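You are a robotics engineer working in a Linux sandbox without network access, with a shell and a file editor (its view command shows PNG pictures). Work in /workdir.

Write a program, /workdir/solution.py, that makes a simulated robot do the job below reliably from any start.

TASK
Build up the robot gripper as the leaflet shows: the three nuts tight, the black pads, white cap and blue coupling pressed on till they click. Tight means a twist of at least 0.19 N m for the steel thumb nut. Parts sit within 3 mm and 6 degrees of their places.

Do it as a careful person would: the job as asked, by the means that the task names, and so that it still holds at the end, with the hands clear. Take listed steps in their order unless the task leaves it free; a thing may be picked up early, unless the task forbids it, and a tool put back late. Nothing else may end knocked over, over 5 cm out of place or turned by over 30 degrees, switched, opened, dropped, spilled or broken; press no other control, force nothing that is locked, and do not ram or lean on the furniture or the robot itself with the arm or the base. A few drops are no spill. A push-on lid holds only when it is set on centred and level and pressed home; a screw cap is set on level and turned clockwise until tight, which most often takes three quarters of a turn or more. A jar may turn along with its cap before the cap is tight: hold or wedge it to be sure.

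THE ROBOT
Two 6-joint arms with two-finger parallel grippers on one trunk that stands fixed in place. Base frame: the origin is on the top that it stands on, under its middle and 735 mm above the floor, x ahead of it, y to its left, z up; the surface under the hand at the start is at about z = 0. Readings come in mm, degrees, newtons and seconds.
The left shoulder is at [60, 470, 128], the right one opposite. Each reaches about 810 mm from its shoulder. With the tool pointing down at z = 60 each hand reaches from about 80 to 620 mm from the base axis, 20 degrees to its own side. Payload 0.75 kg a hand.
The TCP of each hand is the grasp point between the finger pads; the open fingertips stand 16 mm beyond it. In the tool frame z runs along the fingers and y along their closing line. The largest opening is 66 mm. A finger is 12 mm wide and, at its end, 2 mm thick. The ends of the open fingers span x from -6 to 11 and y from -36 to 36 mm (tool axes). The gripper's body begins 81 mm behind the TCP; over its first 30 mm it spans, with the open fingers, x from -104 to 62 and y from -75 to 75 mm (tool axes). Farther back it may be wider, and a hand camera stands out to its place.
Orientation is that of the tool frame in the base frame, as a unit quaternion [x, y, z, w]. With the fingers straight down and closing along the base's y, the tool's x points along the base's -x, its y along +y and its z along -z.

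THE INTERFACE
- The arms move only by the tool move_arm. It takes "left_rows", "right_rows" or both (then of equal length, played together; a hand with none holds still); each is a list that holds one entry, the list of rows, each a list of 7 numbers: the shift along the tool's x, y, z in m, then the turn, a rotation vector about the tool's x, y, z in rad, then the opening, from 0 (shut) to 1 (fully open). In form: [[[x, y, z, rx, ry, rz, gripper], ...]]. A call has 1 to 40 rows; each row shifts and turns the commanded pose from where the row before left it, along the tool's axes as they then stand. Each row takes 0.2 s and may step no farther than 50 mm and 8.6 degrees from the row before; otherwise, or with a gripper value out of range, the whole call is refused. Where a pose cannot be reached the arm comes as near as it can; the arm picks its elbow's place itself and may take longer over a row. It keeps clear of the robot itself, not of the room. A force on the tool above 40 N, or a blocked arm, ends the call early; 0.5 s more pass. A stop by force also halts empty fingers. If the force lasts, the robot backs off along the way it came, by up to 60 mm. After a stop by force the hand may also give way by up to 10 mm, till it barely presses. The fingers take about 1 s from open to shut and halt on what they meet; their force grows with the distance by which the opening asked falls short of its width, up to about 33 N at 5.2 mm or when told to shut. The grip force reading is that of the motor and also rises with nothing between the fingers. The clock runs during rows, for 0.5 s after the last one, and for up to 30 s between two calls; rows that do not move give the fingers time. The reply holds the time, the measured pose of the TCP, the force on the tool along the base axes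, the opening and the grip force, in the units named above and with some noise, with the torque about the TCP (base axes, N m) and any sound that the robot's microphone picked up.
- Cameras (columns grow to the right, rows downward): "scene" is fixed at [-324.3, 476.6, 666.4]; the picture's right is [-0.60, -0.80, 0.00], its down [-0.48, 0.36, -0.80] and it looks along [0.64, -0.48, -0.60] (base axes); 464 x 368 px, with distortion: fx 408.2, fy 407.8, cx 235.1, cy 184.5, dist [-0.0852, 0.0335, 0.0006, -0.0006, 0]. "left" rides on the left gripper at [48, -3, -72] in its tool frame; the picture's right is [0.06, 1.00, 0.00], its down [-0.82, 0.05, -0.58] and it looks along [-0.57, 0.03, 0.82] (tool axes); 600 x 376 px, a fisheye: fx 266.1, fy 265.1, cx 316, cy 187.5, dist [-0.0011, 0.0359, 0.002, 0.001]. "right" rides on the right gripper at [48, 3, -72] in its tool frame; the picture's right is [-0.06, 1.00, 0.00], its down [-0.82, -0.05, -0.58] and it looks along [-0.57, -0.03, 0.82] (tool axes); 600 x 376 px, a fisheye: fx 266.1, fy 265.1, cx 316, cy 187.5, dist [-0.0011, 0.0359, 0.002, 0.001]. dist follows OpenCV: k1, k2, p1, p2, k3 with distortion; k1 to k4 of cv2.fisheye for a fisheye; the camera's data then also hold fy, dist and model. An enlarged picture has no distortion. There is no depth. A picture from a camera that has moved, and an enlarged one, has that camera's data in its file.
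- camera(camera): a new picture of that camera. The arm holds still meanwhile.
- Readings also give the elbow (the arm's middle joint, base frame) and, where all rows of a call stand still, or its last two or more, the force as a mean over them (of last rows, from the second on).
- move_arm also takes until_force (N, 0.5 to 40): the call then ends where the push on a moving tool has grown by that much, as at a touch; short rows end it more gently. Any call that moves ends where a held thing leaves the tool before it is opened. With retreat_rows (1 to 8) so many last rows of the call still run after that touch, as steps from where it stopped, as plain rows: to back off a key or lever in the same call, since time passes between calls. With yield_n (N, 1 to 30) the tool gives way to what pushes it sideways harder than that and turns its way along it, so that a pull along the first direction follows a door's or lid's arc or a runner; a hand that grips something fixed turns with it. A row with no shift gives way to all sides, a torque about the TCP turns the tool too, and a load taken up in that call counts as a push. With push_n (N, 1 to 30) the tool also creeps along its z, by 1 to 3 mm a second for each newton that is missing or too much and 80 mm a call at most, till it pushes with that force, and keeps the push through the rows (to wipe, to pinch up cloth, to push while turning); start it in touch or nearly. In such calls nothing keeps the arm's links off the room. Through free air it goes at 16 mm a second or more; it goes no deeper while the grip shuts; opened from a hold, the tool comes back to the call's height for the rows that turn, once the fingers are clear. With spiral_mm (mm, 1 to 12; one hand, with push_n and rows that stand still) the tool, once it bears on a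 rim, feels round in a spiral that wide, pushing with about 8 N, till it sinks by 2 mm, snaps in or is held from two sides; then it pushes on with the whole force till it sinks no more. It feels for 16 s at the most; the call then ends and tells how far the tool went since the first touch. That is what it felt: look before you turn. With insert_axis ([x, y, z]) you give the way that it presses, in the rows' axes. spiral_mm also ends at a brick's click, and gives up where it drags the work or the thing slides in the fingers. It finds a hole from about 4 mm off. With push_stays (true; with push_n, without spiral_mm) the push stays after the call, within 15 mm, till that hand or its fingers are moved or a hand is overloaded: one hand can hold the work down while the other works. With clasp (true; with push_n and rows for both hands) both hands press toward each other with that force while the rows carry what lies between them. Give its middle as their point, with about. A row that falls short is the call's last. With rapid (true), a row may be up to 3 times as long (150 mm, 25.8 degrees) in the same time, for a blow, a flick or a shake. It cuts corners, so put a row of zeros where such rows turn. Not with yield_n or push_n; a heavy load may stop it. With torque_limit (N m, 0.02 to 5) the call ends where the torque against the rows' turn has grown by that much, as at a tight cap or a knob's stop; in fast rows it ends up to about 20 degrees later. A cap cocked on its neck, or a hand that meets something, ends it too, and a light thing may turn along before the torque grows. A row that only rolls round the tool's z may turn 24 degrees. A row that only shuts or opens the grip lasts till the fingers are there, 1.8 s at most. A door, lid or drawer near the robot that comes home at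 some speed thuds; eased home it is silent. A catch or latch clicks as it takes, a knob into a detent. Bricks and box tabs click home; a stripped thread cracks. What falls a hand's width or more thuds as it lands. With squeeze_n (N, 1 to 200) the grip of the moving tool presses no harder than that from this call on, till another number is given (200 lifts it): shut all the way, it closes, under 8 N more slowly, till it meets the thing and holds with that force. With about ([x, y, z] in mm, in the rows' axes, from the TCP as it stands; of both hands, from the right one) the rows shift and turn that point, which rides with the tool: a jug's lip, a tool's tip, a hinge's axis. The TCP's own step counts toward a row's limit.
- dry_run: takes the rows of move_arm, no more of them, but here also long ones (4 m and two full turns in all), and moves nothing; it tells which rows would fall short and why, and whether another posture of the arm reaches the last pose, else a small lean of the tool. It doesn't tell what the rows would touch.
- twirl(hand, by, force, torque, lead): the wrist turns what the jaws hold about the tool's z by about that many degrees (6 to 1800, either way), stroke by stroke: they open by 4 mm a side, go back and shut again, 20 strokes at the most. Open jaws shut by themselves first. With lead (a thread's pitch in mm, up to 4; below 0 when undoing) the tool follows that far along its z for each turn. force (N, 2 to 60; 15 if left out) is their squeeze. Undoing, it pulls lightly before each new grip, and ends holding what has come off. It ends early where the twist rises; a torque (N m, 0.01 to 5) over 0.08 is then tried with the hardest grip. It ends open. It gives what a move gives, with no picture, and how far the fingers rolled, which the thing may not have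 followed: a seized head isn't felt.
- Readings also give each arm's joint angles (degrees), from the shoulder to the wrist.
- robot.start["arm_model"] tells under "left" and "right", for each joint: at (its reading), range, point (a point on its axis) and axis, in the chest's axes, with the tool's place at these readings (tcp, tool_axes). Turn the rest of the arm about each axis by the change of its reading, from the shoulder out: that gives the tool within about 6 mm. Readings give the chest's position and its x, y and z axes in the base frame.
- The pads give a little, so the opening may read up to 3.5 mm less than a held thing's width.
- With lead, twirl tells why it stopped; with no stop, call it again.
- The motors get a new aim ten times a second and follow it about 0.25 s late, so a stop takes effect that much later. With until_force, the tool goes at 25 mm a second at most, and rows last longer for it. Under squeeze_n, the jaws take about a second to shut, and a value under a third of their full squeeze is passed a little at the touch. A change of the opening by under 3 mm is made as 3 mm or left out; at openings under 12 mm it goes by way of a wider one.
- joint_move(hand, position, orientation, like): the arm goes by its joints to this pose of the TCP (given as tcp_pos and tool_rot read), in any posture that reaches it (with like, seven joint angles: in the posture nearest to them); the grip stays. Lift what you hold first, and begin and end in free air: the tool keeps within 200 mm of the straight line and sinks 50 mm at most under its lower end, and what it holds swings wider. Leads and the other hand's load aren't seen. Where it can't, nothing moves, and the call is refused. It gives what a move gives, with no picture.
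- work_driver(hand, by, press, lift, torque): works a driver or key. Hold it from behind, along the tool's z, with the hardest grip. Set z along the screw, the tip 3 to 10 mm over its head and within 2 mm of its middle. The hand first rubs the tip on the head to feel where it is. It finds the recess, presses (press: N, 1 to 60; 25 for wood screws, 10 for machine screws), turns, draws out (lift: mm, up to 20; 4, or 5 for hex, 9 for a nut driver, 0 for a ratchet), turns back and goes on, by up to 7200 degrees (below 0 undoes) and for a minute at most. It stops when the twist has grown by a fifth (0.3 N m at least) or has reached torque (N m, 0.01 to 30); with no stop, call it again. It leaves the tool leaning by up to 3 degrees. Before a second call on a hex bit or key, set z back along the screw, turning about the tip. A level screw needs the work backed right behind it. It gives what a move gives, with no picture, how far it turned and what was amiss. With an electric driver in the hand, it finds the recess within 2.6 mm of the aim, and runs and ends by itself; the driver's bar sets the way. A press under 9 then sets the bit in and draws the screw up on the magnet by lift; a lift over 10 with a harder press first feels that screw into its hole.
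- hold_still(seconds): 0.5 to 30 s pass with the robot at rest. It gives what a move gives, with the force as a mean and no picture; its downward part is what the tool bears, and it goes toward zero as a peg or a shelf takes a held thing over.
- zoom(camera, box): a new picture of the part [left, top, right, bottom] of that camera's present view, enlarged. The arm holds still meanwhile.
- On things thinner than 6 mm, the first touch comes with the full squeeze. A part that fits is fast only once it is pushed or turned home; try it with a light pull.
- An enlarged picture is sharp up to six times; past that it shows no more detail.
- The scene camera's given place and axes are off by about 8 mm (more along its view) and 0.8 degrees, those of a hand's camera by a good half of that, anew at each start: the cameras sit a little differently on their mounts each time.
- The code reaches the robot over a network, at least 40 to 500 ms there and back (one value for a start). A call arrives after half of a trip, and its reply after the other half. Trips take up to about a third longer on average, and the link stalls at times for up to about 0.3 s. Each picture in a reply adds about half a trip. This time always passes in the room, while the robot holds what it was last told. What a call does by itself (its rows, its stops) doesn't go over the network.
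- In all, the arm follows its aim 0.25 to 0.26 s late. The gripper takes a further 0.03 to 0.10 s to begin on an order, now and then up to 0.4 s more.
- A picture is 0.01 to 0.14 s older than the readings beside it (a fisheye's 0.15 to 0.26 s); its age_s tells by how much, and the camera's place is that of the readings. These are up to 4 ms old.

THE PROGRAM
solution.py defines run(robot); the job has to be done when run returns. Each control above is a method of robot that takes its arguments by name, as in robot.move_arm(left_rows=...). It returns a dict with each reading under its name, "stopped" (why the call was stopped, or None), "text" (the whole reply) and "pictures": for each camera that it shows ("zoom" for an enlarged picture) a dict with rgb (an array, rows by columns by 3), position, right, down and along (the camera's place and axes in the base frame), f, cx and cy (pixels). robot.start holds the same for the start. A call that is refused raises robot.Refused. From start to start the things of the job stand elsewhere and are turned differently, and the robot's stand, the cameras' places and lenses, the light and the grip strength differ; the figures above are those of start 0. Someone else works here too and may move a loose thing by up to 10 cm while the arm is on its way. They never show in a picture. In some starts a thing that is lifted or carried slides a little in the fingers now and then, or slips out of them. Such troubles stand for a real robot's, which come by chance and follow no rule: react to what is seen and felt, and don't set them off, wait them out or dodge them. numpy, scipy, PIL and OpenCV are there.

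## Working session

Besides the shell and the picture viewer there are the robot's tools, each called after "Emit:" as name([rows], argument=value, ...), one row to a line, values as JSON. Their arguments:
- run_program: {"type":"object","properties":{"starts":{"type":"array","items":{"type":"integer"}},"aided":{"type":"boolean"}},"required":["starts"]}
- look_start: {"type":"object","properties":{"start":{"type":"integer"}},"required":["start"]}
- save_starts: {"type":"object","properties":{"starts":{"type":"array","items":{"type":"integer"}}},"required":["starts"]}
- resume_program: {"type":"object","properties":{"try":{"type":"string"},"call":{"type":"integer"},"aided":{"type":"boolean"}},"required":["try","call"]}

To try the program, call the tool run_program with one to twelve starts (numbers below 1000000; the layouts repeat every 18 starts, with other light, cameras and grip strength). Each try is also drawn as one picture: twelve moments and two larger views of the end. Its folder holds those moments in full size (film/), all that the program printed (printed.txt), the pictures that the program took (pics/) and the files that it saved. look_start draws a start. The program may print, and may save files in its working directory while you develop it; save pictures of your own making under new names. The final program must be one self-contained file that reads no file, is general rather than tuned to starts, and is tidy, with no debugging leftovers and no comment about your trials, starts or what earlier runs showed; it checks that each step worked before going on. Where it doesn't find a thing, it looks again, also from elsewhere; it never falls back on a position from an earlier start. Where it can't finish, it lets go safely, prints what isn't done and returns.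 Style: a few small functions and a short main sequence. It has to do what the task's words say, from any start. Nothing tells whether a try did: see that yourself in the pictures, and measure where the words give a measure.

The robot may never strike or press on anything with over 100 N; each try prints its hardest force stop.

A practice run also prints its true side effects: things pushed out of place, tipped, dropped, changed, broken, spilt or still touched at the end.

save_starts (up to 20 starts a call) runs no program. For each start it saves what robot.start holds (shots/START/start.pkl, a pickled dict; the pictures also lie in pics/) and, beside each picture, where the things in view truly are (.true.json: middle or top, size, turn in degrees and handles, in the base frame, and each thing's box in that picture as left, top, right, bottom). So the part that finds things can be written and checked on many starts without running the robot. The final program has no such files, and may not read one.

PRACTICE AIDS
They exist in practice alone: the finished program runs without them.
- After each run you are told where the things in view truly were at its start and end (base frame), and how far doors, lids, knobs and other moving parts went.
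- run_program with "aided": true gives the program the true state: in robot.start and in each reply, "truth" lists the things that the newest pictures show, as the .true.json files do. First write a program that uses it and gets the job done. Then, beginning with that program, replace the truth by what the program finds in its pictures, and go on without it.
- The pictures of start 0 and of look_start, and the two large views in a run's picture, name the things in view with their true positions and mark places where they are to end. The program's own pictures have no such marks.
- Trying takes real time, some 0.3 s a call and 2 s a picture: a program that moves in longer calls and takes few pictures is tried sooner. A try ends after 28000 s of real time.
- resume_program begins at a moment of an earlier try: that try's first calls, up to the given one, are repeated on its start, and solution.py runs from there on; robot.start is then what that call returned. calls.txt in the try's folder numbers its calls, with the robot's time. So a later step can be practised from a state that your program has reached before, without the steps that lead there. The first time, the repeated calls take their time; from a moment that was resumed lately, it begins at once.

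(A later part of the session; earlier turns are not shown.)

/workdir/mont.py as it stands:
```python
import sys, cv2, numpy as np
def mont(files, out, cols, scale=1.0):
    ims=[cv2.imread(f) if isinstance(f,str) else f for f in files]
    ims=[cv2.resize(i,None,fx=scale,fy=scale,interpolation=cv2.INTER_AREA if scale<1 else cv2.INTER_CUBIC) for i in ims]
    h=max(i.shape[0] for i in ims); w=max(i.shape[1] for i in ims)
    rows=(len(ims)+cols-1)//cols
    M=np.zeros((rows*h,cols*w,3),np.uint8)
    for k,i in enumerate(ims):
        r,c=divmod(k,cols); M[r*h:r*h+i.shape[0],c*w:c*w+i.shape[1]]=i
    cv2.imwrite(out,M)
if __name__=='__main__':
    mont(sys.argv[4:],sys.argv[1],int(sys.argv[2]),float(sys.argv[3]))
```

```bash
cd /workdir && cat src/i_find.py src/j_plan.py
```

```text
# ---------------------------------------------------------------- finding the parts

LEAFLET = 420.0  # its width
SURE = 0.68  # a likeness that needs no second opinion
NEAR = 230.0  # a view from nearer than this overrules the earlier ones


def patches(mask):
    count, labels = cv2.connectedComponents(mask.astype(np.uint8))
    return [labels == k for k in range(1, count)]


def morph(mask, how, *size):
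    return cv2.morphologyEx(np.uint8(mask), how, np.ones((size[0], size[-1]))) > 0


def mark_boards(scene, views):
    """Note the cork boards, and whatever stands on one that is not the kit's own."""
    seen = colours_at(views, 15)
    share = np.isin(seen, (CORK, GOLD, RED, BLUE)).sum(0) / np.maximum((seen != HIDDEN).sum(0), 1)
    for patch in patches(morph(share > 0.3, cv2.MORPH_OPEN, 3)):
        if (patch & (seen == CORK).any(0)).sum() * CELL ** 2 > 3000:
            middle, size, angle = cv2.minAreaRect(GRID[patch].astype(np.float32))
            pose = shift(*middle) @ rz(angle + 90 * (size[0] > size[1]))
            view = min(views, key=lambda view: np.linalg.norm(view.project([*middle, 15]) - view.centre))
            found, score, _ = max((fit([view], cork_shape(), pose @ rz(half), [7, 7, 1, 0.3, 0.3, 4]) for half in (0, 180)),
                                  key=lambda t: t[1])
            laden = np.isin(seen, (GOLD, RED, BLUE)).any(0)[morph(patch, cv2.MORPH_ERODE, 7)].mean() > 0.1
            say('cork', middle, size, score, np.isin(seen, (GOLD, RED, BLUE)).any(0)[morph(patch, cv2.MORPH_ERODE, 7)].mean())  # DEV
            rough = Shape().block(*np.outer(np.sort(size) / 2 + 8, [-1, 1]), (0, 50 if laden else 17))
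            scene.things.append(Thing(rough, pose) if laden or score < 0.55 else Thing(cork_shape(), found))


def mark_leaflets(scene, views):
    """Note the leaflets, which lean back from a line on the table."""
    seen = colours_at(views, 0)
    solid = (seen == GREY).any(0) & ((seen == WOOD).sum(0) <= (seen == GREY).sum(0) / 4)
    solid[GRID[..., 0] < scene.body.pose[0, 3] + 130] = 0
    solid = morph(morph(solid, cv2.MORPH_CLOSE, 2), cv2.MORPH_OPEN, 9)
    for patch in patches(morph(solid, cv2.MORPH_DILATE, 9, 25)):
        columns = (patch & solid).any(0)
        xs, ys = GRID[(patch & solid).argmax(0), 0, 0][columns], GRID[0, columns, 1]
        front = xs < np.percentile(xs, 30) + 25
        if front.sum() > 12:
            ys, (slope, x) = ys[front], np.polyfit(ys[front], xs[front], 1)
            more = np.clip(LEAFLET - np.ptp(ys), 0, 50) + 4
            corners = [(x + slope * y + back, y, z) for y in (ys.min() - more, ys.max() + more)
                       for back, z in ((-6, 0), (125, 280), (220, 280), (220, 0))]
            scene.things.append(Thing(Shape().hull(corners), np.eye(4)))


def likeness(view, kind, pose, patch):
    """How well a part at that pose accounts for the edges, the colour and the shade of a patch."""
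    inside = silhouette(view, [(kind.shape, pose)]) & ~view.hidden
    own = inside & (colours(view) == kind.colour)
    if own.sum() < max(20, kind.fill * inside.sum()) or kind.colour == GREY and (colours(view)[inside] == GOLD).mean() > 0.3:
        return 0.0
    table = morph(inside, cv2.MORPH_DILATE, 15) & ~inside & ~view.hidden
    shade = np.median(view.rgb[own]) / np.median(view.rgb[table]) if table.any() else kind.shade[0]
    covered = morph(inside, cv2.MORPH_DILATE, 7)[patch].mean()
    view.last = round(own.sum() / inside.sum(), 2), round(float(shade), 2), round(float(covered), 2)  # DEV
    return match([view], kind.shape, pose) * (0.4 + 0.6 * covered) * (1 if kind.shade[0] <= shade <= kind.shade[1] else 0.6)


def on_table(kind, pose):
    """A frame under the part's middle, along the table."""
    return shift(*(pose @ kind.middle)[:2, 3])


def guesses(view, patch, kind, rest):
    """The likeliest few poses of a part that lies that way where a patch is, by its edges alone."""
    depth = cv2.distanceTransform(np.uint8(morph(patch, cv2.MORPH_CLOSE, 15)), cv2.DIST_L2, 3)
    seeds = np.array([np.argwhere(patch).mean(0), np.argwhere(depth > 0.9 * depth.max())[0]])[:, ::-1]
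    spots = view.on_plane(seeds, min(apply(rest, kind.points)[:, 2].max(), 20) * 0.7)[:, :2]
    steps = np.array([(x, y, 0) for x in range(-8, 9, 2) for y in range(-8, 9, 2)], float)
    blur = 3 if view.pose[2, 3] > NEAR else 6
    tries = []
    for spot in spots[:1 + (np.linalg.norm(spots[0] - spots[1]) > 8)]:
        for yaw in range(0, kind.period if abs(rest[2, 2]) > 0.9 else 360, 15):
            pose = shift(*spot) @ rz(yaw) @ rest
            outline = Outline(view, kind.shape, pose)
            if len(outline.points) > 20:
                score = outline.support(np.c_[steps @ pose[:3, :3], 0 * steps], blur).mean(1)
                tries.append((score.max(), shift(*steps[score.argmax()]) @ pose))
    return sorted(tries, key=lambda t: -t[0])[:3]


def settle(view, patch, kind, pose, sigma):
    """The likeness, kind and pose of a part on the table, fitted from a guess."""
    pose = fit([view], kind.shape, pose, [sigma, sigma, 1.5, 0.4, 0.4, 5], on_table(kind, pose))[0]
    return likeness(view, kind, pose, patch), kind, pose


def identify(view, patch, hints, whole):
    """How surely a patch shows a part, its kind and its pose: as a known thing, else in the usual ways to lie, else in any."""
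    shown = np.bincount(colours(view)[patch], minlength=8) / patch.sum()
    colour = next((c for c in (RED, BLUE, GOLD) if shown[c] > 0.25), GREY)
    patch = patch & (colours(view) == colour)
    found = [(0.0, None, None)] + [settle(view, patch, t.kind, t.pose, 4) for t in hints if t.kind.colour == colour]
    for rests, doubt in ((slice(1), 0.0), (slice(1, None), 0.08)):
        if whole and patch.sum() > 20 and max(t[0] for t in found) < SURE:
            rough = [(likeness(view, kind, pose, patch) ** 0.3 * score, kind, pose) for kind in KINDS if kind.colour == colour
                     for rest in kind.rests[rests] for score, pose in guesses(view, patch, kind, rest)]
            fitted = [settle(view, patch, kind, pose, 1.5) for score, kind, pose in sorted(rough, key=lambda g: -g[0])[:4] if score]
            found += [(score - doubt, kind, pose) for score, kind, pose in fitted]
    best = max(found, key=lambda t: t[0])
    if best[1] in (JAW, FINGER, COUPLING, PAD):
        frame = on_table(*best[1:])
        best = max(best, settle(view, patch, best[1], frame @ rz(180) @ inv(frame) @ best[2], 3), key=lambda t: t[0])
    return best


def in_sight(view, thing):
    """The share of a thing's edges that nothing hides in a view."""
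    screens, view.screens = view.screens, []
    whole = Outline(view, thing.shape, thing.pose, framed=False).seen.sum()
    view.screens = screens
    return Outline(view, thing.shape, thing.pose).seen.sum() / max(whole, 1)


def lump(outline):
    """Something unknown that stands on these points of the table."""
    middle = np.r_[outline.mean(0)[:2], 0]
    rim = cv2.convexHull((outline - middle)[:, :2].astype(np.float32))[:, 0]
    return Thing(Shape().hull([(*(0.8 * p), z) for p in rim for z in (0, 20)]), shift(*middle), loose=True)


def sighted(scene, view):
    """The loose things that a view shows."""
    coloured = ~np.isin(colours(view), (WOOD, CORK, HIDDEN)) & ~view.hidden
    known = [(t, silhouette(view, [(t.shape, t.pose)], 4)) for t in scene.things if t.loose and t.kind]
    found = []
    for _ in range(3):
        taken = silhouette(view, [(t.shape, t.pose) for t in found], round(2.5 * view.f / view.pose[2, 3]))
        for patch in patches(morph(coloured & ~taken, cv2.MORPH_CLOSE, 5)):
            outline = view.on_plane(np.argwhere(patch)[:, ::-1], 10)
            area = patch.sum() * (np.linalg.norm(outline[0] - view.pose[:3, 3]) / view.f) ** 2
            if not 35 < area < 5000 or outline[:, 0].mean() < 0:
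                continue
            whole = patch[2:-2, 2:-2].sum() == patch.sum()
            score, kind, pose = identify(view, patch, [t for t, covered in known if covered[patch].mean() > 0.2], whole)
            thing = Thing(kind.shape, pose, kind, True) if score > 0.5 else None
            if kind: say('   patch', view.n, outline.mean(0)[:2].round(), round(area), kind and kind.name, round(score, 2), thing and round(in_sight(view, thing), 2), kind and likeness(view, kind, pose, patch) and view.last)  # DEV
            if thing and in_sight(view, thing) > 0.5 and not any(clash(thing, other) for other in found):
                thing.score = score * min(1.0, 0.1 + in_sight(view, thing)) + 0.12 * (distance(view.pose, pose) < NEAR)
                found.append(thing)
            elif area > 120 and whole and not morph(patch, cv2.MORPH_DILATE, 5)[view.hidden | taken].any():
                found.append(lump(outline))
            else:
                coloured &= ~patch
    return found


def clash(a, b):
    """Whether two things would stand in the same place."""
    return distance(a.pose, b.pose) < 60 and any(
        p.shape.gaps(apply(inv(p.pose) @ q.pose, [c.mean(0) for c in q.shape.corners])).min() < 1 for p, q in ((a, b), (b, a)))


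def take_in(scene, view):
    """Bring the list of loose things up to date with a view; gives those that it shows."""
    view.screens = view.screens[:1] + [(t.shape, t.pose) for t in scene.fixtures + scene.things if not t.loose]
    view.hidden = silhouette(view, view.screens, 3)
    found = sighted(scene, view)
    for old in [thing for thing in scene.things if thing.loose]:
        near = distance(view.pose, old.pose) < NEAR
        rivals = [new for new in found if clash(new, old) or new.kind and new.kind is old.kind
                  and distance(new.pose @ new.kind.middle, old.pose @ new.kind.middle) < 9.5]
        covered = silhouette(view, [(old.shape, old.pose)])
        clear = covered[3:-3, 3:-3].sum() == covered.sum() > 0 and view.hidden[covered].mean() < 0.15
        if old.kind and old.kind.colour == GREY and clear and (colours(view)[covered] == GOLD).mean() > 0.5:
            old.kind, old.score = None, 1.0
        if rivals and max(new.score for new in rivals) < old.score - 0.25 * near:
            found = [new for new in found if new not in rivals]
        elif rivals or clear and (near or (colours(view)[covered] == WOOD).mean() > 0.9):
            scene.things.remove(old)
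    scene.things += found
    view.cache.clear()
    return found


def look_over(scene, arm, point, fars, radius):
    """Look down at a spot of the table, from the first of these distances that suits; gives the loose things seen."""
    for far in fars:
        way = vantage(scene, arm, point, far)
        if way:
            scene.go(arm, way[1])
            return take_in(scene, arm.look(point, radius))
    return []


# ---------------------------------------------------------------- choosing arms and grasps

Stand = collections.namedtuple("Stand", "cost part opening")  # the part's pose, and how wide the fingers open there
Plan = collections.namedtuple("Plan", "cost arm grasp take put")
Job = collections.namedtuple("Job", "cost arm thing seat goals")  # with no seat, the goals are poses on the table
HOVER = 10.0  # how far over its entry a held part is first looked at
DETOUR = 70.0  # the cost of putting a part down and taking it again


def middle_of(thing):
    return (thing.pose @ thing.kind.middle if thing.kind else thing.pose)[:3, 3]


def seat_pose(scene, seat):
    """Where a part belongs, going by the part that it sits on as that was seen."""
    hosts = {DOWEL: JAW, FINGER: JAW, NUT: JAW, PAD: FINGER}
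    host = next((s for s in SEATS if s.kind is hosts.get(seat.kind) and s.slot == seat.slot), None)
    return scene.body.pose @ (scene.built[host.name] @ inv(host.pose) @ seat.pose if host else seat.pose)


def strain(arm, tools, lift):
    """Per tool pose: what its tilt and the arm's posture cost, there and that much higher."""
    tilt = np.degrees(np.arccos(np.clip(-tools[:, 2, 2], -1, 1)))
    roll = np.degrees(np.arcsin(np.minimum(np.abs(tools[:, 2, 1]), 1)))
    cost = np.where((tilt < 64) & (roll < 32), 0.5 * tilt + np.maximum(tilt - 35, 0) + 1.5 * roll, np.inf)
    able = np.isfinite(cost)
    for q in (inverse(arm.side, shift(z=height) @ tools[able]) for height in (0, lift)):
        spare = arm.spare(q)
        awkward = 0.06 * np.abs(q[:, 3]) + 0.01 * np.abs(q[:, 5]) + np.maximum(10 - spare, 0) + np.maximum(48 - q[:, 2], 0)
        cost[able] += np.where(spare > 0, awkward, np.inf)
    return cost


def best_stand(scene, arm, grasp, parts, lift, budget, but):
    """The cheapest of these poses of a part at which an arm can open that grasp, or None."""
    tools = parts @ grasp.tool
    costs, best = strain(arm, tools, lift), None
    for tool in scene.setbacks:
        costs += 40 * (np.linalg.norm((tools - tool)[:, :3] * [50, 50, 50, 1], axis=(1, 2)) < 35)
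    for k in np.argsort(costs):
        if costs[k] >= budget:
            break
        room, opening = -np.inf, None
        for gap in (6, 4, 2.5, 1.8):
            width = min(grasp.width + 2 * gap, FULL)
            found = min(scene.room_for(tools[k], width, but, floor=20), (width - grasp.width) / 2 - 1)
            if found > room:
                room, opening = found, width
            if room > gap - 3 or room < -6:
                break
        cost = costs[k] + 12 * max(3.5 - room, 0) + 60 * max(0.8 - room, 0)
        if room > -0.5 and cost < budget:
            budget, best = cost, Stand(cost, parts[k], opening)
    return best


def plan(scene, thing, seat, goals, arms, starts=None, budget=420.0):
    """The cheapest way to take a part (where it is, or at one of the starts) to one of the goals in one grasp, or None."""
    kind, best, lift = thing.kind, None, seat.entry - seat.rest + HOVER if seat else 25
    starts, but = (thing.pose @ kind.alike, ()) if starts is None else (starts, [thing])
    grasps = [g for g in kind.grasps if not (seat and kind is NUT) or g.tool[2, 2] < -0.999]
    bounds = [(g.cost + strain(arm, starts @ g.tool, 25).min(), arm, g) for arm in arms for g in grasps]
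    bounds = [(cost, strain(arm, goals @ g.tool, lift).min(), arm, g) for cost, arm, g in bounds if cost < budget]
    for first, second, arm, grasp in sorted(bounds, key=lambda b: b[0] + b[1]):
        if first + second >= budget - 1:
            break
        take = best_stand(scene, arm, grasp, starts, 25, budget - grasp.cost - second, but)
        put = take and best_stand(scene, arm, grasp, goals, lift, budget - grasp.cost - take.cost, [thing])
        if put:
            budget = grasp.cost + take.cost + put.cost
            best = Plan(budget, arm, grasp, take, put)
    return best


def goals_at(scene, seat):
    return seat_pose(scene, seat) @ shift(z=seat.rest) @ seat.kind.turns


def free_spots(scene, arm, but=()):
    """A few spots of the table, well within an arm's reach, with the most room round them."""
    spots = np.array(list(itertools.product(range(90, 450, 20), range(-360, 361, 20), [8])), float)
    spots = spots[np.abs(np.linalg.norm((spots - shoulder(arm.side))[:, :2], axis=1) - 380) < 160]
    room, chosen = scene.gaps(spots, but, 90) - 0.03 * np.abs(spots[:, 1]), []
    while len(chosen) < 7 and (room.max() > 35 or not chosen):
        chosen.append(spots[room.argmax()])
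        room[np.linalg.norm(spots - chosen[-1], axis=1) < 75] = -np.inf
    return [shift(x, y) for x, y, _ in chosen]


def detours(scene, thing, seat, budget):
    """Jobs that put a part down where it is easiest to take to its seat, or at least in the clear."""
    kind = thing.kind
    for arm, rest in itertools.product(scene.arms, kind.rests[:2]):
        if np.linalg.norm((middle_of(thing) - shoulder(arm.side))[:2]) > 720:
            continue
        poses = np.array([spot @ rz(yaw) @ rest for spot in free_spots(scene, arm, [thing]) for yaw in range(0, 360, 20)])
        second = plan(scene, thing, seat, goals_at(scene, seat), scene.arms, poses, budget - DETOUR)
        for goals, extra in ((second.take.part @ kind.alike, DETOUR), (poses, 2 * DETOUR)) if second else ():
            first = plan(scene, thing, None, goals, [arm], budget=budget - extra - second.cost)
            if first:
                budget = first.cost + second.cost + extra
                yield Job(budget, arm, thing, None, goals)


def choose(scene, seats):
    """The cheapest next job toward filling one of these seats, or None; parts near the body come first."""
    things = sorted((t for t in scene.things if t.kind is seats[0].kind), key=lambda t: distance(t.pose, scene.body.pose))
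    best = Job(700.0, None, None, None, None)
    for thing, seat in itertools.product(things[:len(seats)], seats):
        way = plan(scene, thing, seat, goals_at(scene, seat), scene.arms, budget=min(best.cost, 420))
        if way:
            best = Job(way.cost, way.arm, thing, seat, goals_at(scene, seat))
    for thing in things[:len(seats)]:
        if best.cost > DETOUR + 25:
            best = min([best, *detours(scene, thing, best.seat or seats[0], best.cost)], key=lambda job: job.cost)
    return best if best.arm else None
```

```bash
cd /workdir && cat src/k_handle.py
```

```text
# ---------------------------------------------------------------- taking a part and laying it down

def sight_part(scene, job):
    """Look at a job's part from close by; gives it as it is seen now."""
    spot = middle_of(job.thing)
    look_over(scene, job.arm, spot, (170, 210, 260), 80)
    near = [t for t in scene.things if t.kind is job.thing.kind and np.linalg.norm(middle_of(t) - spot) < 25]
    if not near:
        raise Mishap("the part is not where it was")
    return min(near, key=lambda t: np.linalg.norm(middle_of(t) - spot))


def hover_over(scene, thing, way):
    """Bring the open fingers to just over a part and look at it once more; gives its pose and the height to come from."""
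    arm, kind, part = way.arm, thing.kind, way.take.part
    tool = part @ way.grasp.tool
    clear = min(apply(part, kind.shape.corners[0])[:, 2].max() - (tool @ PINCH)[2, 3], 14) + 7
    arm.opening = way.take.opening
    scene.go(arm, inverse(arm.side, shift(*(clear + 20) * upward(tool)) @ tool))
    arm.reach(shift(*(clear + 3) * upward(tool)) @ tool, 3, tries=2)
    view = arm.look(middle_of(thing), kind.size + 15)
    view.screens += [(t.shape, t.pose) for t in scene.things if t is not thing]
    near, far = (fit([view], kind.shape, part, sigma, on_table(kind, part))
                 for sigma in ([2, 2, 1.2, 0.4, 0.4, 3], [4, 4, 2.5, 0.6, 0.6, 7]))
    part, score, _ = far if far[1] > near[1] + 0.08 else near
    say('    closer', round(score, 2), six_of(inv(tool) @ part @ way.grasp.tool), 'z', round(apply(part, kind.points)[:, 2].min(), 1))  # DEV
    if score < 0.4:
        scene.things.remove(thing)
        raise Mishap("the part does not show under the fingers")
    return part, clear


def lift_out(scene, arm):
    """Lift what is held, first drawing it away from a neighbour that is close or overhangs it."""
    def room(aside):
        tools = [shift(*aside, z) @ arm.pose for z in (2, 10, 18, 26)]
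        least = min(min(scene.gaps(apply(tool, arm.load)).min(), scene.room_for(tool, arm.width), 3) for tool in tools)
        return least - 0.03 * np.hypot(*aside)

    aside = max((far * rz(angle)[:2, 0] for far in (0, 6, 12) for angle in range(0, 360, 45 if far else 360)), key=room)
    if aside.any():
        arm.line(shift(*aside, 2) @ arm.aim, 4)
    arm.line(shift(z=26) @ arm.aim, 8)


def pick(scene, thing, way):
    """Close the fingers on a part and lift it."""
    arm, grasp = way.arm, way.grasp
    part, clear = hover_over(scene, thing, way)
    tool = part @ grasp.tool
    arm.reach(shift(*clear * upward(tool)) @ tool, 0.8)
    arm.line(tool, 4)
    for _ in range(3):
        high = (arm.pose @ PINCH - tool @ PINCH)[2, 3]
        if high > 1.2:
            arm.line(shift(z=-min(high, 2.5)) @ arm.aim, 4)
    off = (inv(arm.pose) @ tool @ PINCH - PINCH)[:3, 3]
    if np.linalg.norm(off) > 5:
        raise Mishap("the fingers have not got round the part")
    arm.grip(0, squeeze_n=thing.kind.squeeze)
    say('    shut', arm.width, 'of', grasp.width, arm.reply[arm.side + '_grasp_force'], 'off', off)  # DEV
    if not -4.5 < arm.width - grasp.width < 2:
        arm.grip(way.take.opening + 2)
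        raise Mishap("the fingers have not closed on the part")
    scene.things.remove(thing)
    arm.kind, arm.held = thing.kind, shift(off[0], 0, off[2]) @ inv(grasp.tool)
    lift_out(scene, arm)
    sight_held(scene, arm)


def sight_held(scene, arm):
    """Bring the pose of the part between the fingers up to date; it may have slid."""
    view = arm.look((arm.pose @ arm.held @ arm.kind.middle)[:3, 3], max(arm.kind.size + 6, 28))
    view.screens.append((scene.body.shape, scene.body.pose))
    still, slid = (fit([view], arm.kind.shape, view.tool @ arm.held, sigma, view.tool @ PINCH)
                   for sigma in ([0.6, 0.3, 0.6, 0.7, 1.5, 0.7], [4, 0.5, 4, 1.5, 10, 1.5]))
    say('    held', [(six_of(inv(PINCH) @ inv(view.tool) @ t[0] @ inv(arm.held) @ PINCH), round(t[1], 2)) for t in (still, slid)])  # DEV
    pose, score, _ = slid if slid[1] > still[1] + 0.14 else still
    if score < 0.35:
        raise Mishap("the part does not show between the fingers")
    arm.held = inv(view.tool) @ pose


def let_go(arm, opening):
    """Open the fingers and lift them clear."""
    arm.kind = None
    arm.grip(opening)
    arm.rise(30)


def lay_down(scene, arm, stand):
    """Put the held part on the table."""
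    scene.go(arm, inverse(arm.side, shift(z=26) @ stand.part @ inv(arm.held)))
    sight_held(scene, arm)
    arm.reach(shift(z=7) @ stand.part @ inv(arm.held), 2, arm.held, 3)
    arm.line(shift(z=-1.5 - (arm.pose @ arm.held - stand.part)[2, 3]) @ arm.aim, 2.5)
    scene.things.append(Thing(arm.kind.shape, stand.part, arm.kind, True))
    let_go(arm, stand.opening)


def put_aside(scene, arm):
    """Put the held part on the table, wherever and however that is handiest."""
    kind, grasp = arm.kind, Grasp(inv(arm.held), arm.width + 1.5, 0)
    poses = np.array([spot @ rz(yaw) @ rest @ same for spot in free_spots(scene, arm) for yaw in range(0, 360, 45)
                      for rest in kind.rests for same in kind.alike[::2]])
    stand = best_stand(scene, arm, grasp, poses, 25, 1000, ())
    lay_down(scene, arm, stand or Stand(0, poses[strain(arm, poses @ grasp.tool, 25).argmin()], FULL))


# ---------------------------------------------------------------- setting a part in its seat

def sight_body(scene, view):
    """Bring the body's pose up to date with a view."""
    body = scene.body
    level = shift(*body.pose[:2, 3], TOP) @ rz(yaw_of(body.pose))
    for size in (1, 4):
        pose, score, _ = fit([view], body.shape, level, np.array([1.5, 1.5, 1, 0.4, 0.4, 0.7]) * size)
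        say('    body', six_of(inv(level) @ pose), round(score, 2))  # DEV
        if score > 0.5:
            body.pose = pose
            return


def tool_for(scene, arm, seat, turned, lift):
    """The tool pose that holds the part that far over its seat, turned like a given pose."""
    goal = max(seat_pose(scene, seat) @ seat.kind.turns, key=lambda p: (p[:3, :3] * turned[:3, :3]).sum())
    if seat.kind.period < 120:
        goal = goal @ rz(yaw_of(inv(goal) @ turned))
    return goal @ shift(z=lift) @ inv(arm.held)


def height_over(scene, arm, seat):
    return (inv(seat_pose(scene, seat)) @ arm.pose @ arm.held)[2, 3]


def offer(scene, arm, seat, turned):
    """Bring the held part to just over its pin or hole, by sight."""
    for attempt in range(5):
        if attempt < 2:
            sight_held(scene, arm)
        view = arm.look(((arm.pose @ arm.held @ seat.kind.middle)[:3, 3] + seat_pose(scene, seat)[:3, 3]) / 2, 70)
        view.screens.append((seat.kind.shape, view.tool @ arm.held))
        sight_body(scene, view)
        off = six_of(inv(tool_for(scene, arm, seat, turned, seat.entry) @ arm.held) @ arm.pose @ arm.held)
        say('    off', off)  # DEV
        if attempt and np.hypot(*off[:2]) < 0.55 + 0.15 * attempt and np.linalg.norm(off[3:]) < 1.5:
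            return
        low = tool_for(scene, arm, seat, turned, seat.rest)
        if arm.spare(inverse(arm.side, low)) < -2 or scene.room_for(low, arm.width, floor=20) < -3:
            raise Mishap("the part sits badly in the fingers")
        arm.reach(tool_for(scene, arm, seat, turned, seat.entry + 3.5), 0.5, arm.held)


def lower(scene, arm, seat):
    """Lower the held part straight into its seat; tells whether it has got there."""
    start, top = arm.aim, height_over(scene, arm, seat)
    for height in np.r_[np.arange(seat.entry - 3, seat.rest + 1, -4.0), seat.rest - 1.5, seat.rest - 3.5]:
        arm.line(shift(z=height - top) @ start, 2.5)
        reached = height_over(scene, arm, seat)
        say('    lower', round(height, 1), six_of(inv(seat_pose(scene, seat)) @ arm.pose @ arm.held)[:5], arm.reply[arm.side + '_force'], arm.home)  # DEV
        if reached > height + 5 or reached < seat.rest + 0.5:
            break
    return reached < seat.rest + 2.8


def insert(scene, arm, seat, turned):
    """Put the held part on its pin or in its hole."""
    above = tool_for(scene, arm, seat, turned, seat.entry + HOVER)
    scene.go(arm, raised(arm.side, inverse(arm.side, above), 26))
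    arm.reach(above, 3, arm.held, 1)
    arm.home = False
    for _ in range(5):
        offer(scene, arm, seat, turned)
        if lower(scene, arm, seat) or seat.kind in PRESSED and arm.push(
                lambda: arm.home or height_over(scene, arm, seat) < seat.rest + 3, 11):
            return
        say('    BLOCKED')  # DEV
        arm.line(tool_for(scene, arm, seat, turned, seat.entry + HOVER), 6)
    raise Mishap("the part does not go into its seat")


def built_parts(scene, but=None):
    """The shapes and poses of the bare body and of what is built in."""
    return [(BODY, scene.body.pose)] + [(seat.kind.shape, scene.body.pose @ scene.built[seat.name])
                                        for seat in SEATS if seat.name in scene.built and seat is not but]


def inspect(scene, arm, seat, heights):
    """Look for a part at these heights over its seat; gives the view, how well that shows it, and how high it stands."""
    kind = seat.kind
    view = arm.look((seat_pose(scene, seat) @ shift(z=heights[0]) @ kind.middle)[:3, 3], 60)
    view.screens.append((kind.shape, seat_pose(scene, seat) @ shift(z=heights[0])))
    sight_body(scene, view)
    view.screens, place = view.screens[:1] + built_parts(scene, seat), seat_pose(scene, seat)
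    pose, score, _ = max((fit([view], kind.shape, place @ shift(z=height), [0.6, 0.6, 3, 1, 1, 2]) for height in heights),
                         key=lambda t: t[1])
    shown = colours(view)[silhouette(view, [(kind.shape, pose)]) & (colours(view) != HIDDEN)]
    fill = (shown == kind.colour).sum() / max(len(shown), 1)
    say('    inspect', six_of(inv(place) @ pose), round(score, 2), round(fill, 2), round(angle_between(view.pose[:3, 3] - place[:3, 3], [0, 0, 1])))  # DEV
    return view, score * min(1.0, fill / 0.6), (inv(place) @ pose)[2, 3]


def examine(scene, arm, seat):
    """Look at a seat, from elsewhere too if need be; gives the view and how high the part stands there, or None."""
    spot = (seat_pose(scene, seat) @ seat.kind.middle)[:3, 3]
    for lean in (0, 25, -25, 38):
        way = lean and vantage(scene, arm, spot, 150, (lean, 0.7 * lean))
        if way:
            scene.go(arm, way[1])
        view, score, height = inspect(scene, arm, seat, (0, 6, 12)[:2 + bool(lean)])
        if arm.home or score > 0.63 and angle_between(view.pose[:3, 3] - spot, [0, 0, 1]) > 12:
            return view, height
    return view, None


def record(scene, seat, view):
    """Note a part as built in, and where a view shows it and the parts under it."""
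    scene.built[seat.name] = inv(scene.body.pose) @ seat_pose(scene, seat)
    for other in SEATS:
        if other.slot == seat.slot and other.name in scene.built:
            view.screens = view.screens[:1] + built_parts(scene, other)
            pose, score, _ = fit([view], other.kind.shape, scene.body.pose @ scene.built[other.name], [0.7, 0.7, 0.1, 0.1, 0.1, 2])
            pose = inv(scene.body.pose) @ pose
            say('    record', other.name, six_of(inv(other.pose) @ pose), round(score, 2))  # DEV
            if score > 0.55:
                scene.built[other.name] = shift(*pose[:2, 3], other.pose[2, 3]) @ rz(yaw_of(pose))
    assemble(scene)


def assemble(scene):
    scene.body.shape = body_shape()
    for shape, pose in built_parts(scene)[1:]:
        scene.body.shape.join(shape, inv(scene.body.pose) @ pose)
```

```bash
cd /workdir && cat src/l_fasten.py src/m_main.py; cat log.py build.py ev.sh lr.sh sh.py
```

```text
# ---------------------------------------------------------------- screwing down and pressing home

STROKE = 156.0  # how far the wrist rolls to either side
TIGHT = 0.25  # the twist (N m) that has to show in the reading, which holds some 0.04 of the wrist's own friction
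ROUND_NUT = 46.0  # how wide the fingers open round a nut


def regrip_nut(scene, arm, seat, angle, squeeze):
    """Let go of a nut on its stud, look at it and take it again with the wrist at that angle; gives its height."""
    arm.grip(ROUND_NUT)
    arm.roll(SIGN[arm.side] * angle)
    _, score, height = inspect(scene, arm, seat, [3])
    if score < 0.45:
        raise Mishap("the nut does not show on its stud")
    place = seat_pose(scene, seat)
    tool = shift(*place[:2, 3], place[2, 3] + 4 + height / 2 + TIP_Z) @ rz(yaw_of(arm.aim @ DOWN)) @ DOWN
    off = (arm.pose - tool)[:3, 3]
    say('    regrip', off)  # DEV
    if np.hypot(*off[:2]) > 1.3 or abs(off[2]) > 2:
        arm.reach(tool, 0.8, np.eye(4), 4)
    arm.grip(0, squeeze_n=squeeze)
    return height


def twist_tight(arm):
    """Turn the held nut on, bit by bit, till it takes the twist or the fingers slip; gives the greatest steady twist."""
    twists, most = [0.0, 0.0], 0.0
    while len(twists) < 20 and most < TIGHT + 0.04:
        arm.roll(arm.aimed[5] + 1.5 * SIGN[arm.side], dwell=3)
        twists.append(arm.reply[arm.side + "_moment"][2])
        most = max(most, np.mean(twists[-3:]))
    say('    twist', np.array(twists), round(arm.aimed[5] - arm.joints[5], 1), arm.width)  # DEV
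    arm.roll(arm.joints[5] - 0.5 * SIGN[arm.side])
    return most


def screw_down(scene, arm, seat):
    """Screw down the nut that stands on its stud, between the fingers or under them."""
    for _ in range(18):
        arm.line(shift(z=-1) @ arm.aim)
        seated = arm.roll(SIGN[arm.side] * STROKE, torque_limit=0.12)
        arm.line(shift(z=1) @ arm.aim)
        height = regrip_nut(scene, arm, seat, 40 * seated - STROKE, 200 if seated else 20)
        if seated and height < 2.5 and twist_tight(arm) >= TIGHT:
            arm.home = True
            return
    raise Mishap("the nut does not get tight")


def screw_again(scene, arm, seat):
    """Come back to a nut that stands on its stud, and screw it down."""
    q = inverse(arm.side, shift(*seat_pose(scene, seat)[:3, 3]) @ shift(z=60) @ DOWN)
    arm.opening = ROUND_NUT
    scene.go(arm, np.r_[q[:5], SIGN[arm.side] * STROKE])
    screw_down(scene, arm, seat)
    let_go(arm, ROUND_NUT)


def click_in(arm):
    """Push down till the part has clicked, or as hard as may be."""
    arm.push(lambda: arm.home, 28)
    arm.ease()


def press_on_top(scene, arm, seat):
    """Press a part that stands in its seat with the shut fingertips."""
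    tip, top = shift(TIP_X, 0, TIP_Z), seat.kind.middle @ seat.kind.middle
    spot = (seat_pose(scene, seat) @ top)[:3, 3]
    tools = np.array([shift(*spot) @ rz(yaw) @ DOWN @ inv(tip) for yaw in range(0, 360, 15)])
    tool = tools[(strain(arm, tools, 25) - [3 * min(scene.room_for(tool, 0), 8) for tool in tools]).argmin()]
    scene.go(arm, inverse(arm.side, shift(z=45) @ tool))
    arm.grip(0)
    sight_body(scene, arm.look(spot, 70))
    arm.reach(shift(*(seat_pose(scene, seat) @ top)[:3, 3] - spot + [0, 0, seat.entry + 3]) @ tool, 0.7, tip)
    click_in(arm)
    arm.rise(30)
    arm.grip(40)


# ---------------------------------------------------------------- the job

def get_bearings(scene):
    """Find the body, calibrate the arms on it and find the parts; tells whether that has worked."""
    views = survey(scene)
    for arm in scene.arms:
        learn_wood(arm, views)
    if not (find_body(scene, views) or find_body(scene, survey(scene, 60))) or not (calibrate(scene) or calibrate(scene)):
        return False
    for view in views:
        view.place()
    mark_boards(scene, views)
    mark_leaflets(scene, views)
    for view in views:
        take_in(scene, view)
    say([sum(th.kind is k for th in scene.things) for k in KINDS])  # DEV
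    return True


def seek(scene, seats, offset):
    """Look closely at the things that are not known, then at the whole table, till there is a job for these seats."""
    for thing in sorted((t for t in scene.things if t.loose and not t.kind), key=lambda t: distance(t.pose, scene.body.pose)):
        arm = min(scene.arms, key=lambda arm: np.linalg.norm(shoulder(arm.side) - middle_of(thing)))
        if any(t.kind is seats[0].kind for t in look_over(scene, arm, middle_of(thing), (170, 210, 260), 80)):
            return
    for view in survey(scene, offset):
        take_in(scene, view)


def build_in(scene, arm, seat, stand):
    """Set the held part in its seat, screw it down or press it home, and let go."""
    insert(scene, arm, seat, stand.part)
    checkpoint(scene, f'{len(scene.built)}i', seat=seat.name, stand=tuple(stand))  # DEV
    arm.kind, scene.filled = None, seat
    if seat.kind is NUT:
        screw_down(scene, arm, seat)
    if seat.kind in PRESSED:
        click_in(arm)
    let_go(arm, stand.opening)


def secure(scene, arm, seat):
    """Look at the part left in a seat: note it as built in, bring it home, or count it among the loose ones again."""
    view, height = examine(scene, arm, seat)
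    if height is not None and not arm.home and seat.kind in (NUT, *PRESSED):
        (screw_again if seat.kind is NUT else press_on_top)(scene, arm, seat)
        return
    scene.filled = None
    if height is None:
        raise Mishap("the part does not show in its seat")
    if arm.home or height < 4:
        record(scene, seat, view)
        checkpoint(scene, len(scene.built))  # DEV
    else:
        scene.things.append(Thing(seat.kind.shape, seat_pose(scene, seat) @ shift(z=height), seat.kind, True))


def carry_out(scene, job):
    thing = sight_part(scene, job)
    way = plan(scene, thing, job.seat, job.goals, [job.arm])
    say('    seen', round(thing.score, 2), middle_of(thing), describe(way))  # DEV
    if way:
        pick(scene, thing, way)
        checkpoint(scene, f'{len(scene.built)}h', seat=job.seat and job.seat.name, stand=tuple(way.put))  # DEV
        if job.seat:
            build_in(scene, job.arm, job.seat, way.put)
        else:
            lay_down(scene, job.arm, way.put)


def recover(scene, spot):
    """Get the busy hand empty and clear, and look round the spot where its part was last."""
    arm = scene.busy
    if arm.kind and arm.width < 3:
        arm.kind, spot = None, arm.pose[:3, 3] * [1, 1, 0]
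    if arm.kind:
        arm.rise(30)
        put_aside(scene, arm)
    else:
        let_go(arm, arm.opening or arm.width + 12)
    look_over(scene, arm, spot, (300, 340), 170)


def do_step(scene, kind):
    """Build in all parts of a kind; tells whether that has worked."""
    spot, scene.setbacks = None, []
    for attempt in range(28):
        seats = [seat for seat in SEATS if seat.kind is kind and seat.name not in scene.built]
        if not seats:
            return True
        if len(scene.built) >= UNTIL: return False  # DEV
        try:
            if spot is not None:
                recover(scene, spot)
            job, spot = None if scene.filled else choose(scene, seats), None
            if scene.filled:
                secure(scene, scene.busy, scene.filled)
            elif job:
                say('==', kind.name, job.seat and job.seat.name, job.arm.side, round(job.cost), middle_of(job.thing))  # DEV
                spot = middle_of(job.thing)
                carry_out(scene, job)
                spot = None
                if not job.seat: checkpoint(scene, f'{len(scene.built)}s')  # DEV
            else:
                seek(scene, seats, 50 * np.sin(2.0 * attempt))
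        except Mishap as mishap:
            say('MISHAP', mishap)  # DEV
            scene.setbacks.append(scene.busy.pose)
            spot = scene.busy.pose[:3, 3] * [1, 1, 0] if spot is None else spot
    return False


def run(robot):
    robot = Spy(robot)  # DEV
    scene = Scene([Arm(robot, side) for side in SIGN])
    if resumed(scene): all(do_step(scene, kind) for kind in KINDS)  # DEV
    with contextlib.suppress(Mishap):
        if STATE: raise Mishap  # DEV
        if get_bearings(scene):
            checkpoint(scene, 0)  # DEV
            all(do_step(scene, kind) for kind in KINDS)
    for arm in scene.arms:
        with contextlib.suppress(Mishap):
            if arm.kind:
                put_aside(scene, arm)
            scene.travel(arm, PARKED)
    missing = [seat.name for seat in SEATS if seat.name not in scene.built]
    print("Not done: " + ", ".join(missing) if missing else "The gripper is built up.")


# ---- development only
import pickle as _pk, time as _time
np.set_printoptions(precision=2, suppress=True, linewidth=220)
_LOG=open('log.txt','w',buffering=1); _SHOTS=[]; _N=[0]
def say(*a): print(f'[{_N[0]}]',*a,file=_LOG)
class Spy:
    def __init__(s,r): s._r=r; s.count=0; s.start=r.start; s.Refused=r.Refused
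    def __getattr__(s,n):
        f=getattr(s._r,n)
        def g(**k):
            _N[0]+=1; s.count+=1
            if s.count>LIMIT: raise SystemExit('call limit')
            r=f(**k)
            if r.get('stopped'): say('STOP',n,r['stopped'],r.get('t'))
            for l in r.get('text','').splitlines():
                if not l.startswith(('t:','left_','right_','chest','stopped','stops so far')) and 'joints allow' not in l and n not in('zoom','camera'): say('TEXT',l)
            return r
        return g
_init=View.__init__
def _spy_init(self,picture,arm):
    _init(self,picture,arm); self.n=_N[0]
    _SHOTS.append(dict({k:v for k,v in picture.items() if k!='rgb'},n=_N[0],side=arm.side,width=arm.width,errors=arm.errors.copy(),wood=getattr(arm,'wood',None)))
    _pk.dump(_SHOTS,open('shots.pkl','wb'))
View.__init__=_spy_init
def describe(p): return p and f"{p.arm.side} cost {p.cost:.0f} g{p.grasp.cost:.0f} w{p.grasp.width} take {p.take.cost:.0f} tilt {angle_between((p.take.part@p.grasp.tool)[:3,2],[0,0,-1]):.0f} open {p.take.opening-p.grasp.width:.0f} put {p.put.cost:.0f} tilt {angle_between((p.put.part@p.grasp.tool)[:3,2],[0,0,-1]):.0f} open {p.put.opening-p.grasp.width:.0f}"
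def checkpoint(scene,tag,**more):
    st=dict(call=_N[0],busy=scene.busy and scene.busy.side,built=scene.built,body=scene.body.pose,more=more,
      arms={a.side:dict(errors=a.errors,slack=a.slack,lead=a.lead,edge=a.edge,command=a.command,opening=a.opening,aimed=a.aimed,wood=a.wood,home=a.home,adrift=a.adrift,held=a.held,kind=a.kind and KINDS.index(a.kind),lens=dict({k:a.lens[k] for k in('f','cx','cy')},shape=a.lens['rgb'].shape)) for a in scene.arms},
      things=[(t.kind and KINDS.index(t.kind),None if t.kind else t.shape.corners,len(t.shape.points),t.pose,t.loose,t.score) for t in scene.things if t is not scene.body])
    _pk.dump(st,open(f'ck_{tag}.pkl','wb')); say('CHECKPOINT',tag,'t',scene.arms[0].reply['t'],scene.arms[1].reply['t'],'cpu',round(_time.process_time()),"mem",_mem(),_time.strftime("%H:%M:%S"))
def restore(scene,st):
    _N[0]=st['call']; scene.body=Thing(body_shape(),st['body']); scene.things=[scene.body]
    for a in scene.arms:
        d=dict(st['arms'][a.side]); d['lens']=dict(d['lens'],rgb=np.zeros(d['lens']['shape'],np.uint8)); a.__dict__.update(d); a.kind=None if d['kind'] is None else KINDS[d['kind']]
        if a.side==st['busy']: scene.busy=a
    for kind,corners,n,pose,loose,score in st['things']:
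        k=None if kind is None else KINDS[kind]; sh=k.shape if k else cork_shape() if n else Shape()
        if not k and not n: [sh.hull(c) for c in corners]
        scene.things.append(Thing(sh,pose,k,loose)); scene.things[-1].score=score
    scene.built=st['built']; assemble(scene)
    return st['more']
UNTIL=99; LIMIT=2500
def resumed(scene):
    if not STATE: return False
    more=restore(scene,STATE)
    if more: go_on(scene,more)
    return True
def go_on(scene,more):
    arm=scene.busy; stand=Stand(*more['stand']); seat=next((s for s in SEATS if s.name==more['seat']),None)
    if not seat: return lay_down(scene,arm,stand)
    global insert
    old=insert
    if height_over(scene,arm,seat)<seat.entry and distance(arm.pose@arm.held,seat_pose(scene,seat))<30: insert=lambda *a:0
    try: build_in(scene,arm,seat,stand)
    finally: insert=old
import sys,glob,base64,pickle
# usage: build.py [dev tail files] [checkpoint.pkl]
parts=sorted(glob.glob('/workdir/src/*.py'))
s=''.join(open(p).read() for p in parts).rstrip()+'\n'
if len(sys.argv)==1: s=''.join(l for l in s.splitlines(True) if '# DEV' not in l)
else: s+='\nSTATE=None\n'
for t in sys.argv[1:]:
    if t.endswith('.pkl'):
        s+='\nimport base64\nSTATE=_pk.loads(base64.b64decode(%r))\n'%base64.b64encode(open(t,'rb').read()); print('resume at call',pickle.load(open(t,'rb'))['call'])
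    elif '=' in t: s+='\n'+t+'\n'
    else: s+='\n\n'+open(t).read()
open('/workdir/solution.py','w').write(s)
#!/bin/bash
# events of a run
grep -E 'BLOCKED|MISHAP|STOP|==|twist|TEXT' runs/$1/log.txt | grep -vE 'stops so far|torque grew' | awk -F'[][]' -v n=${2:-0} '$2>=n' | sed 's/; the commanded.*//; s/  */ /g; s/ hand out of reach, approached as far as the arm can//; s/(the readings are from after the stop)//;s/stopped in row//' | cut -c1-${3:-125}
#!/bin/bash
# lr.sh run from to [exclude] [width]
awk -F'[][]' -v a=$2 -v b=$3 '$2>=a && $2<=b' runs/$1/log.txt | grep -vE "stops so far|${4:-patch|CHECK|record| reach | body }" | sed 's/array//g; s/np.float64//g; s/  */ /g; s/; the commanded.*//' | cut -c1-${5:-160}
from devlib import *
run=sys.argv[1]; a=sys.argv[2:]
only=set()
for x in a:
    if '-' in x: p,q=map(int,x.split('-')); only|=set(range(p,q+1))
    else: only.add(int(x))
vs=views_of(run,only=only); print([v.n for v in vs])
ims=[cv2.putText(np.ascontiguousarray(np.uint8(255*(v.rgb[:,:,::-1]/255.)**0.75)),str(v.n),(10,40),0,1.3,(0,255,255),2) for v in vs]
mont(ims,'v/a.png',min(4,len(ims)),0.6 if len(ims)>2 else 0.9)
```

```bash
cd /workdir && cat devlib.py && ./ev.sh 028_start16 400 130 | head -80
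```

```text
import pickle, sys, time, json, glob, os, re
for _f in sorted(glob.glob('/workdir/src/*.py')): exec(compile(open(_f).read(),_f,'exec'))
np.set_printoptions(precision=2, suppress=True, linewidth=200)
from mont import mont
_old=open('/workdir/devlib_old.py').read()
exec(_old[_old.index('def campose'):_old.index('def fingers')]); exec(_old[_old.index('def calib_shape'):_old.index('def cal_of')])
say=print
class FakeArm:
    mount=Arm.mount
    def __init__(s,side,errors=None,width=66): s.side=side; s.errors=np.zeros(12) if errors is None else errors; s.width=width
def rundir(run):
    return glob.glob(f'/workdir/runs/{run}')[0]
def views_of(run,shared=False,only=None):
    d=rundir(run); S=pickle.load(open(d+'/shots.pkl','rb')); files={int(os.path.basename(f).split('_')[0]):f for f in glob.glob(d+'/pics/*zoom.png')}
    order=sorted(files); arms={s:FakeArm(s) for s in SIGN}; out=[]
    if len(order)>len(S): order=order[len(order)-len(S):]
    for s,k in zip(S,order):
        if only is not None and s['n'] not in only: continue
        s['rgb']=cv2.imread(files[k])[:,:,::-1].copy()
        a=arms[s['side']] if shared else FakeArm(s['side'],s['errors']); a.wood=s.get('wood'); a.width=s['width']
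        v=View(s,a); v.n=s['n']; out.append(v)
    return (out,arms) if shared else out
def truth(start):
    d={}
    for c in('scene','left','right'):
        t=json.load(open(f'/workdir/shots/{start%18}/pics/000_{c}.true.json')); t=t['things'] if 'things' in t else t
        for x in t: d[(x['name'],tuple(x['centre']))]=x
    return list(d.values())
[1159] == red finger red finger 3 right 16 [ 188.6 -108.39 6.14]
[1197] BLOCKED
[1216] == thumb nut thumb nut 1 right 1 [ 456.49 -247.05 6.76]
[1303] twist [0. 0. 0.05 0.03 0.03 0.02 0.04 0.04 0. 0.04 0.08 0.09 0.02 0.04 0.04 0.04 0.06 0.03 0.03 0.05] 0.0 24.2
[1346] twist [0. 0. 0.07 0.18 0.15 0.21 0.21 0.26 0.27 0.29 0.28 0.28 0.25 0.22 0.27 0.2 0.17 0.11 0.06 0.14] 1.4 24.2
[1350] == thumb nut thumb nut 3 right 1 [ 341.07 -342.47 7.4 ]
[1450] twist [0. 0. 0.13 0.22 0.15 0.25 0.23 0.22 0.27 0.26 0.25 0.22 0.24 0.24 0.21 0.13 0.15 0.11 0.16 0.06] 0.8 24.2
[1454] == thumb nut thumb nut 2 right 10 [ 92.83 -255.44 8. ]
```

```bash
cd /workdir && ./ev.sh 028_start16 0 130 | head -80; tail -30 runs/028_start16/printed.txt; ls runs/028_start16
```

```text
[65] == base jaw base jaw 2 left 29 [415.02 104.01 24.42]
[90] BLOCKED
[107] == base jaw base jaw 1 left 44 [411.7 227.76 24.16]
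[131] == base jaw base jaw 3 left 53 [296.17 225.93 23.54]
[169] == brass dowel brass dowel 2 left 22 [156.24 -47.83 10.17]
[202] == brass dowel brass dowel 3 right 22 [ 444.28 -179.91 10.4 ]
[230] == brass dowel brass dowel 1 right 23 [188.74 -64.9 9.79]
[262] == red finger red finger 2 left 12 [209.29 79.77 6.86]
[292] == red finger red finger 1 right 17 [ 369.12 -142.15 5.97]
[324] == red finger red finger 3 right 74 [ 275.84 -121.3 6.98]
[329] MISHAP the part does not show under the fingers
[1159] == red finger red finger 3 right 16 [ 188.6 -108.39 6.14]
[1197] BLOCKED
[1216] == thumb nut thumb nut 1 right 1 [ 456.49 -247.05 6.76]
[1303] twist [0. 0. 0.05 0.03 0.03 0.02 0.04 0.04 0. 0.04 0.08 0.09 0.02 0.04 0.04 0.04 0.06 0.03 0.03 0.05] 0.0 24.2
[1346] twist [0. 0. 0.07 0.18 0.15 0.21 0.21 0.26 0.27 0.29 0.28 0.28 0.25 0.22 0.27 0.2 0.17 0.11 0.06 0.14] 1.4 24.2
[1350] == thumb nut thumb nut 3 right 1 [ 341.07 -342.47 7.4 ]
[1450] twist [0. 0. 0.13 0.22 0.15 0.25 0.23 0.22 0.27 0.26 0.25 0.22 0.24 0.24 0.21 0.13 0.15 0.11 0.16 0.06] 0.8 24.2
[1454] == thumb nut thumb nut 2 right 10 [ 92.83 -255.44 8. ]
call limit
calls.txt
ck_0.pkl
ck_0h.pkl
ck_0i.pkl
ck_1.pkl
ck_10.pkl
ck_10h.pkl
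ck_10i.pkl
ck_11.pkl
ck_11h.pkl
ck_11i.pkl
ck_1h.pkl
ck_1i.pkl
ck_2.pkl
ck_2h.pkl
ck_2i.pkl
ck_3.pkl
ck_3h.pkl
ck_3i.pkl
ck_4.pkl
ck_4h.pkl
ck_4i.pkl
ck_5.pkl
ck_5h.pkl
ck_5i.pkl
ck_6.pkl
ck_6h.pkl
ck_6i.pkl
ck_7.pkl
ck_7h.pkl
ck_7i.pkl
ck_8.pkl
ck_8h.pkl
ck_8i.pkl
ck_9.pkl
ck_9h.pkl
ck_9i.pkl
film
film.png
log.txt
pics
printed.txt
shots.pkl
solution.py
```

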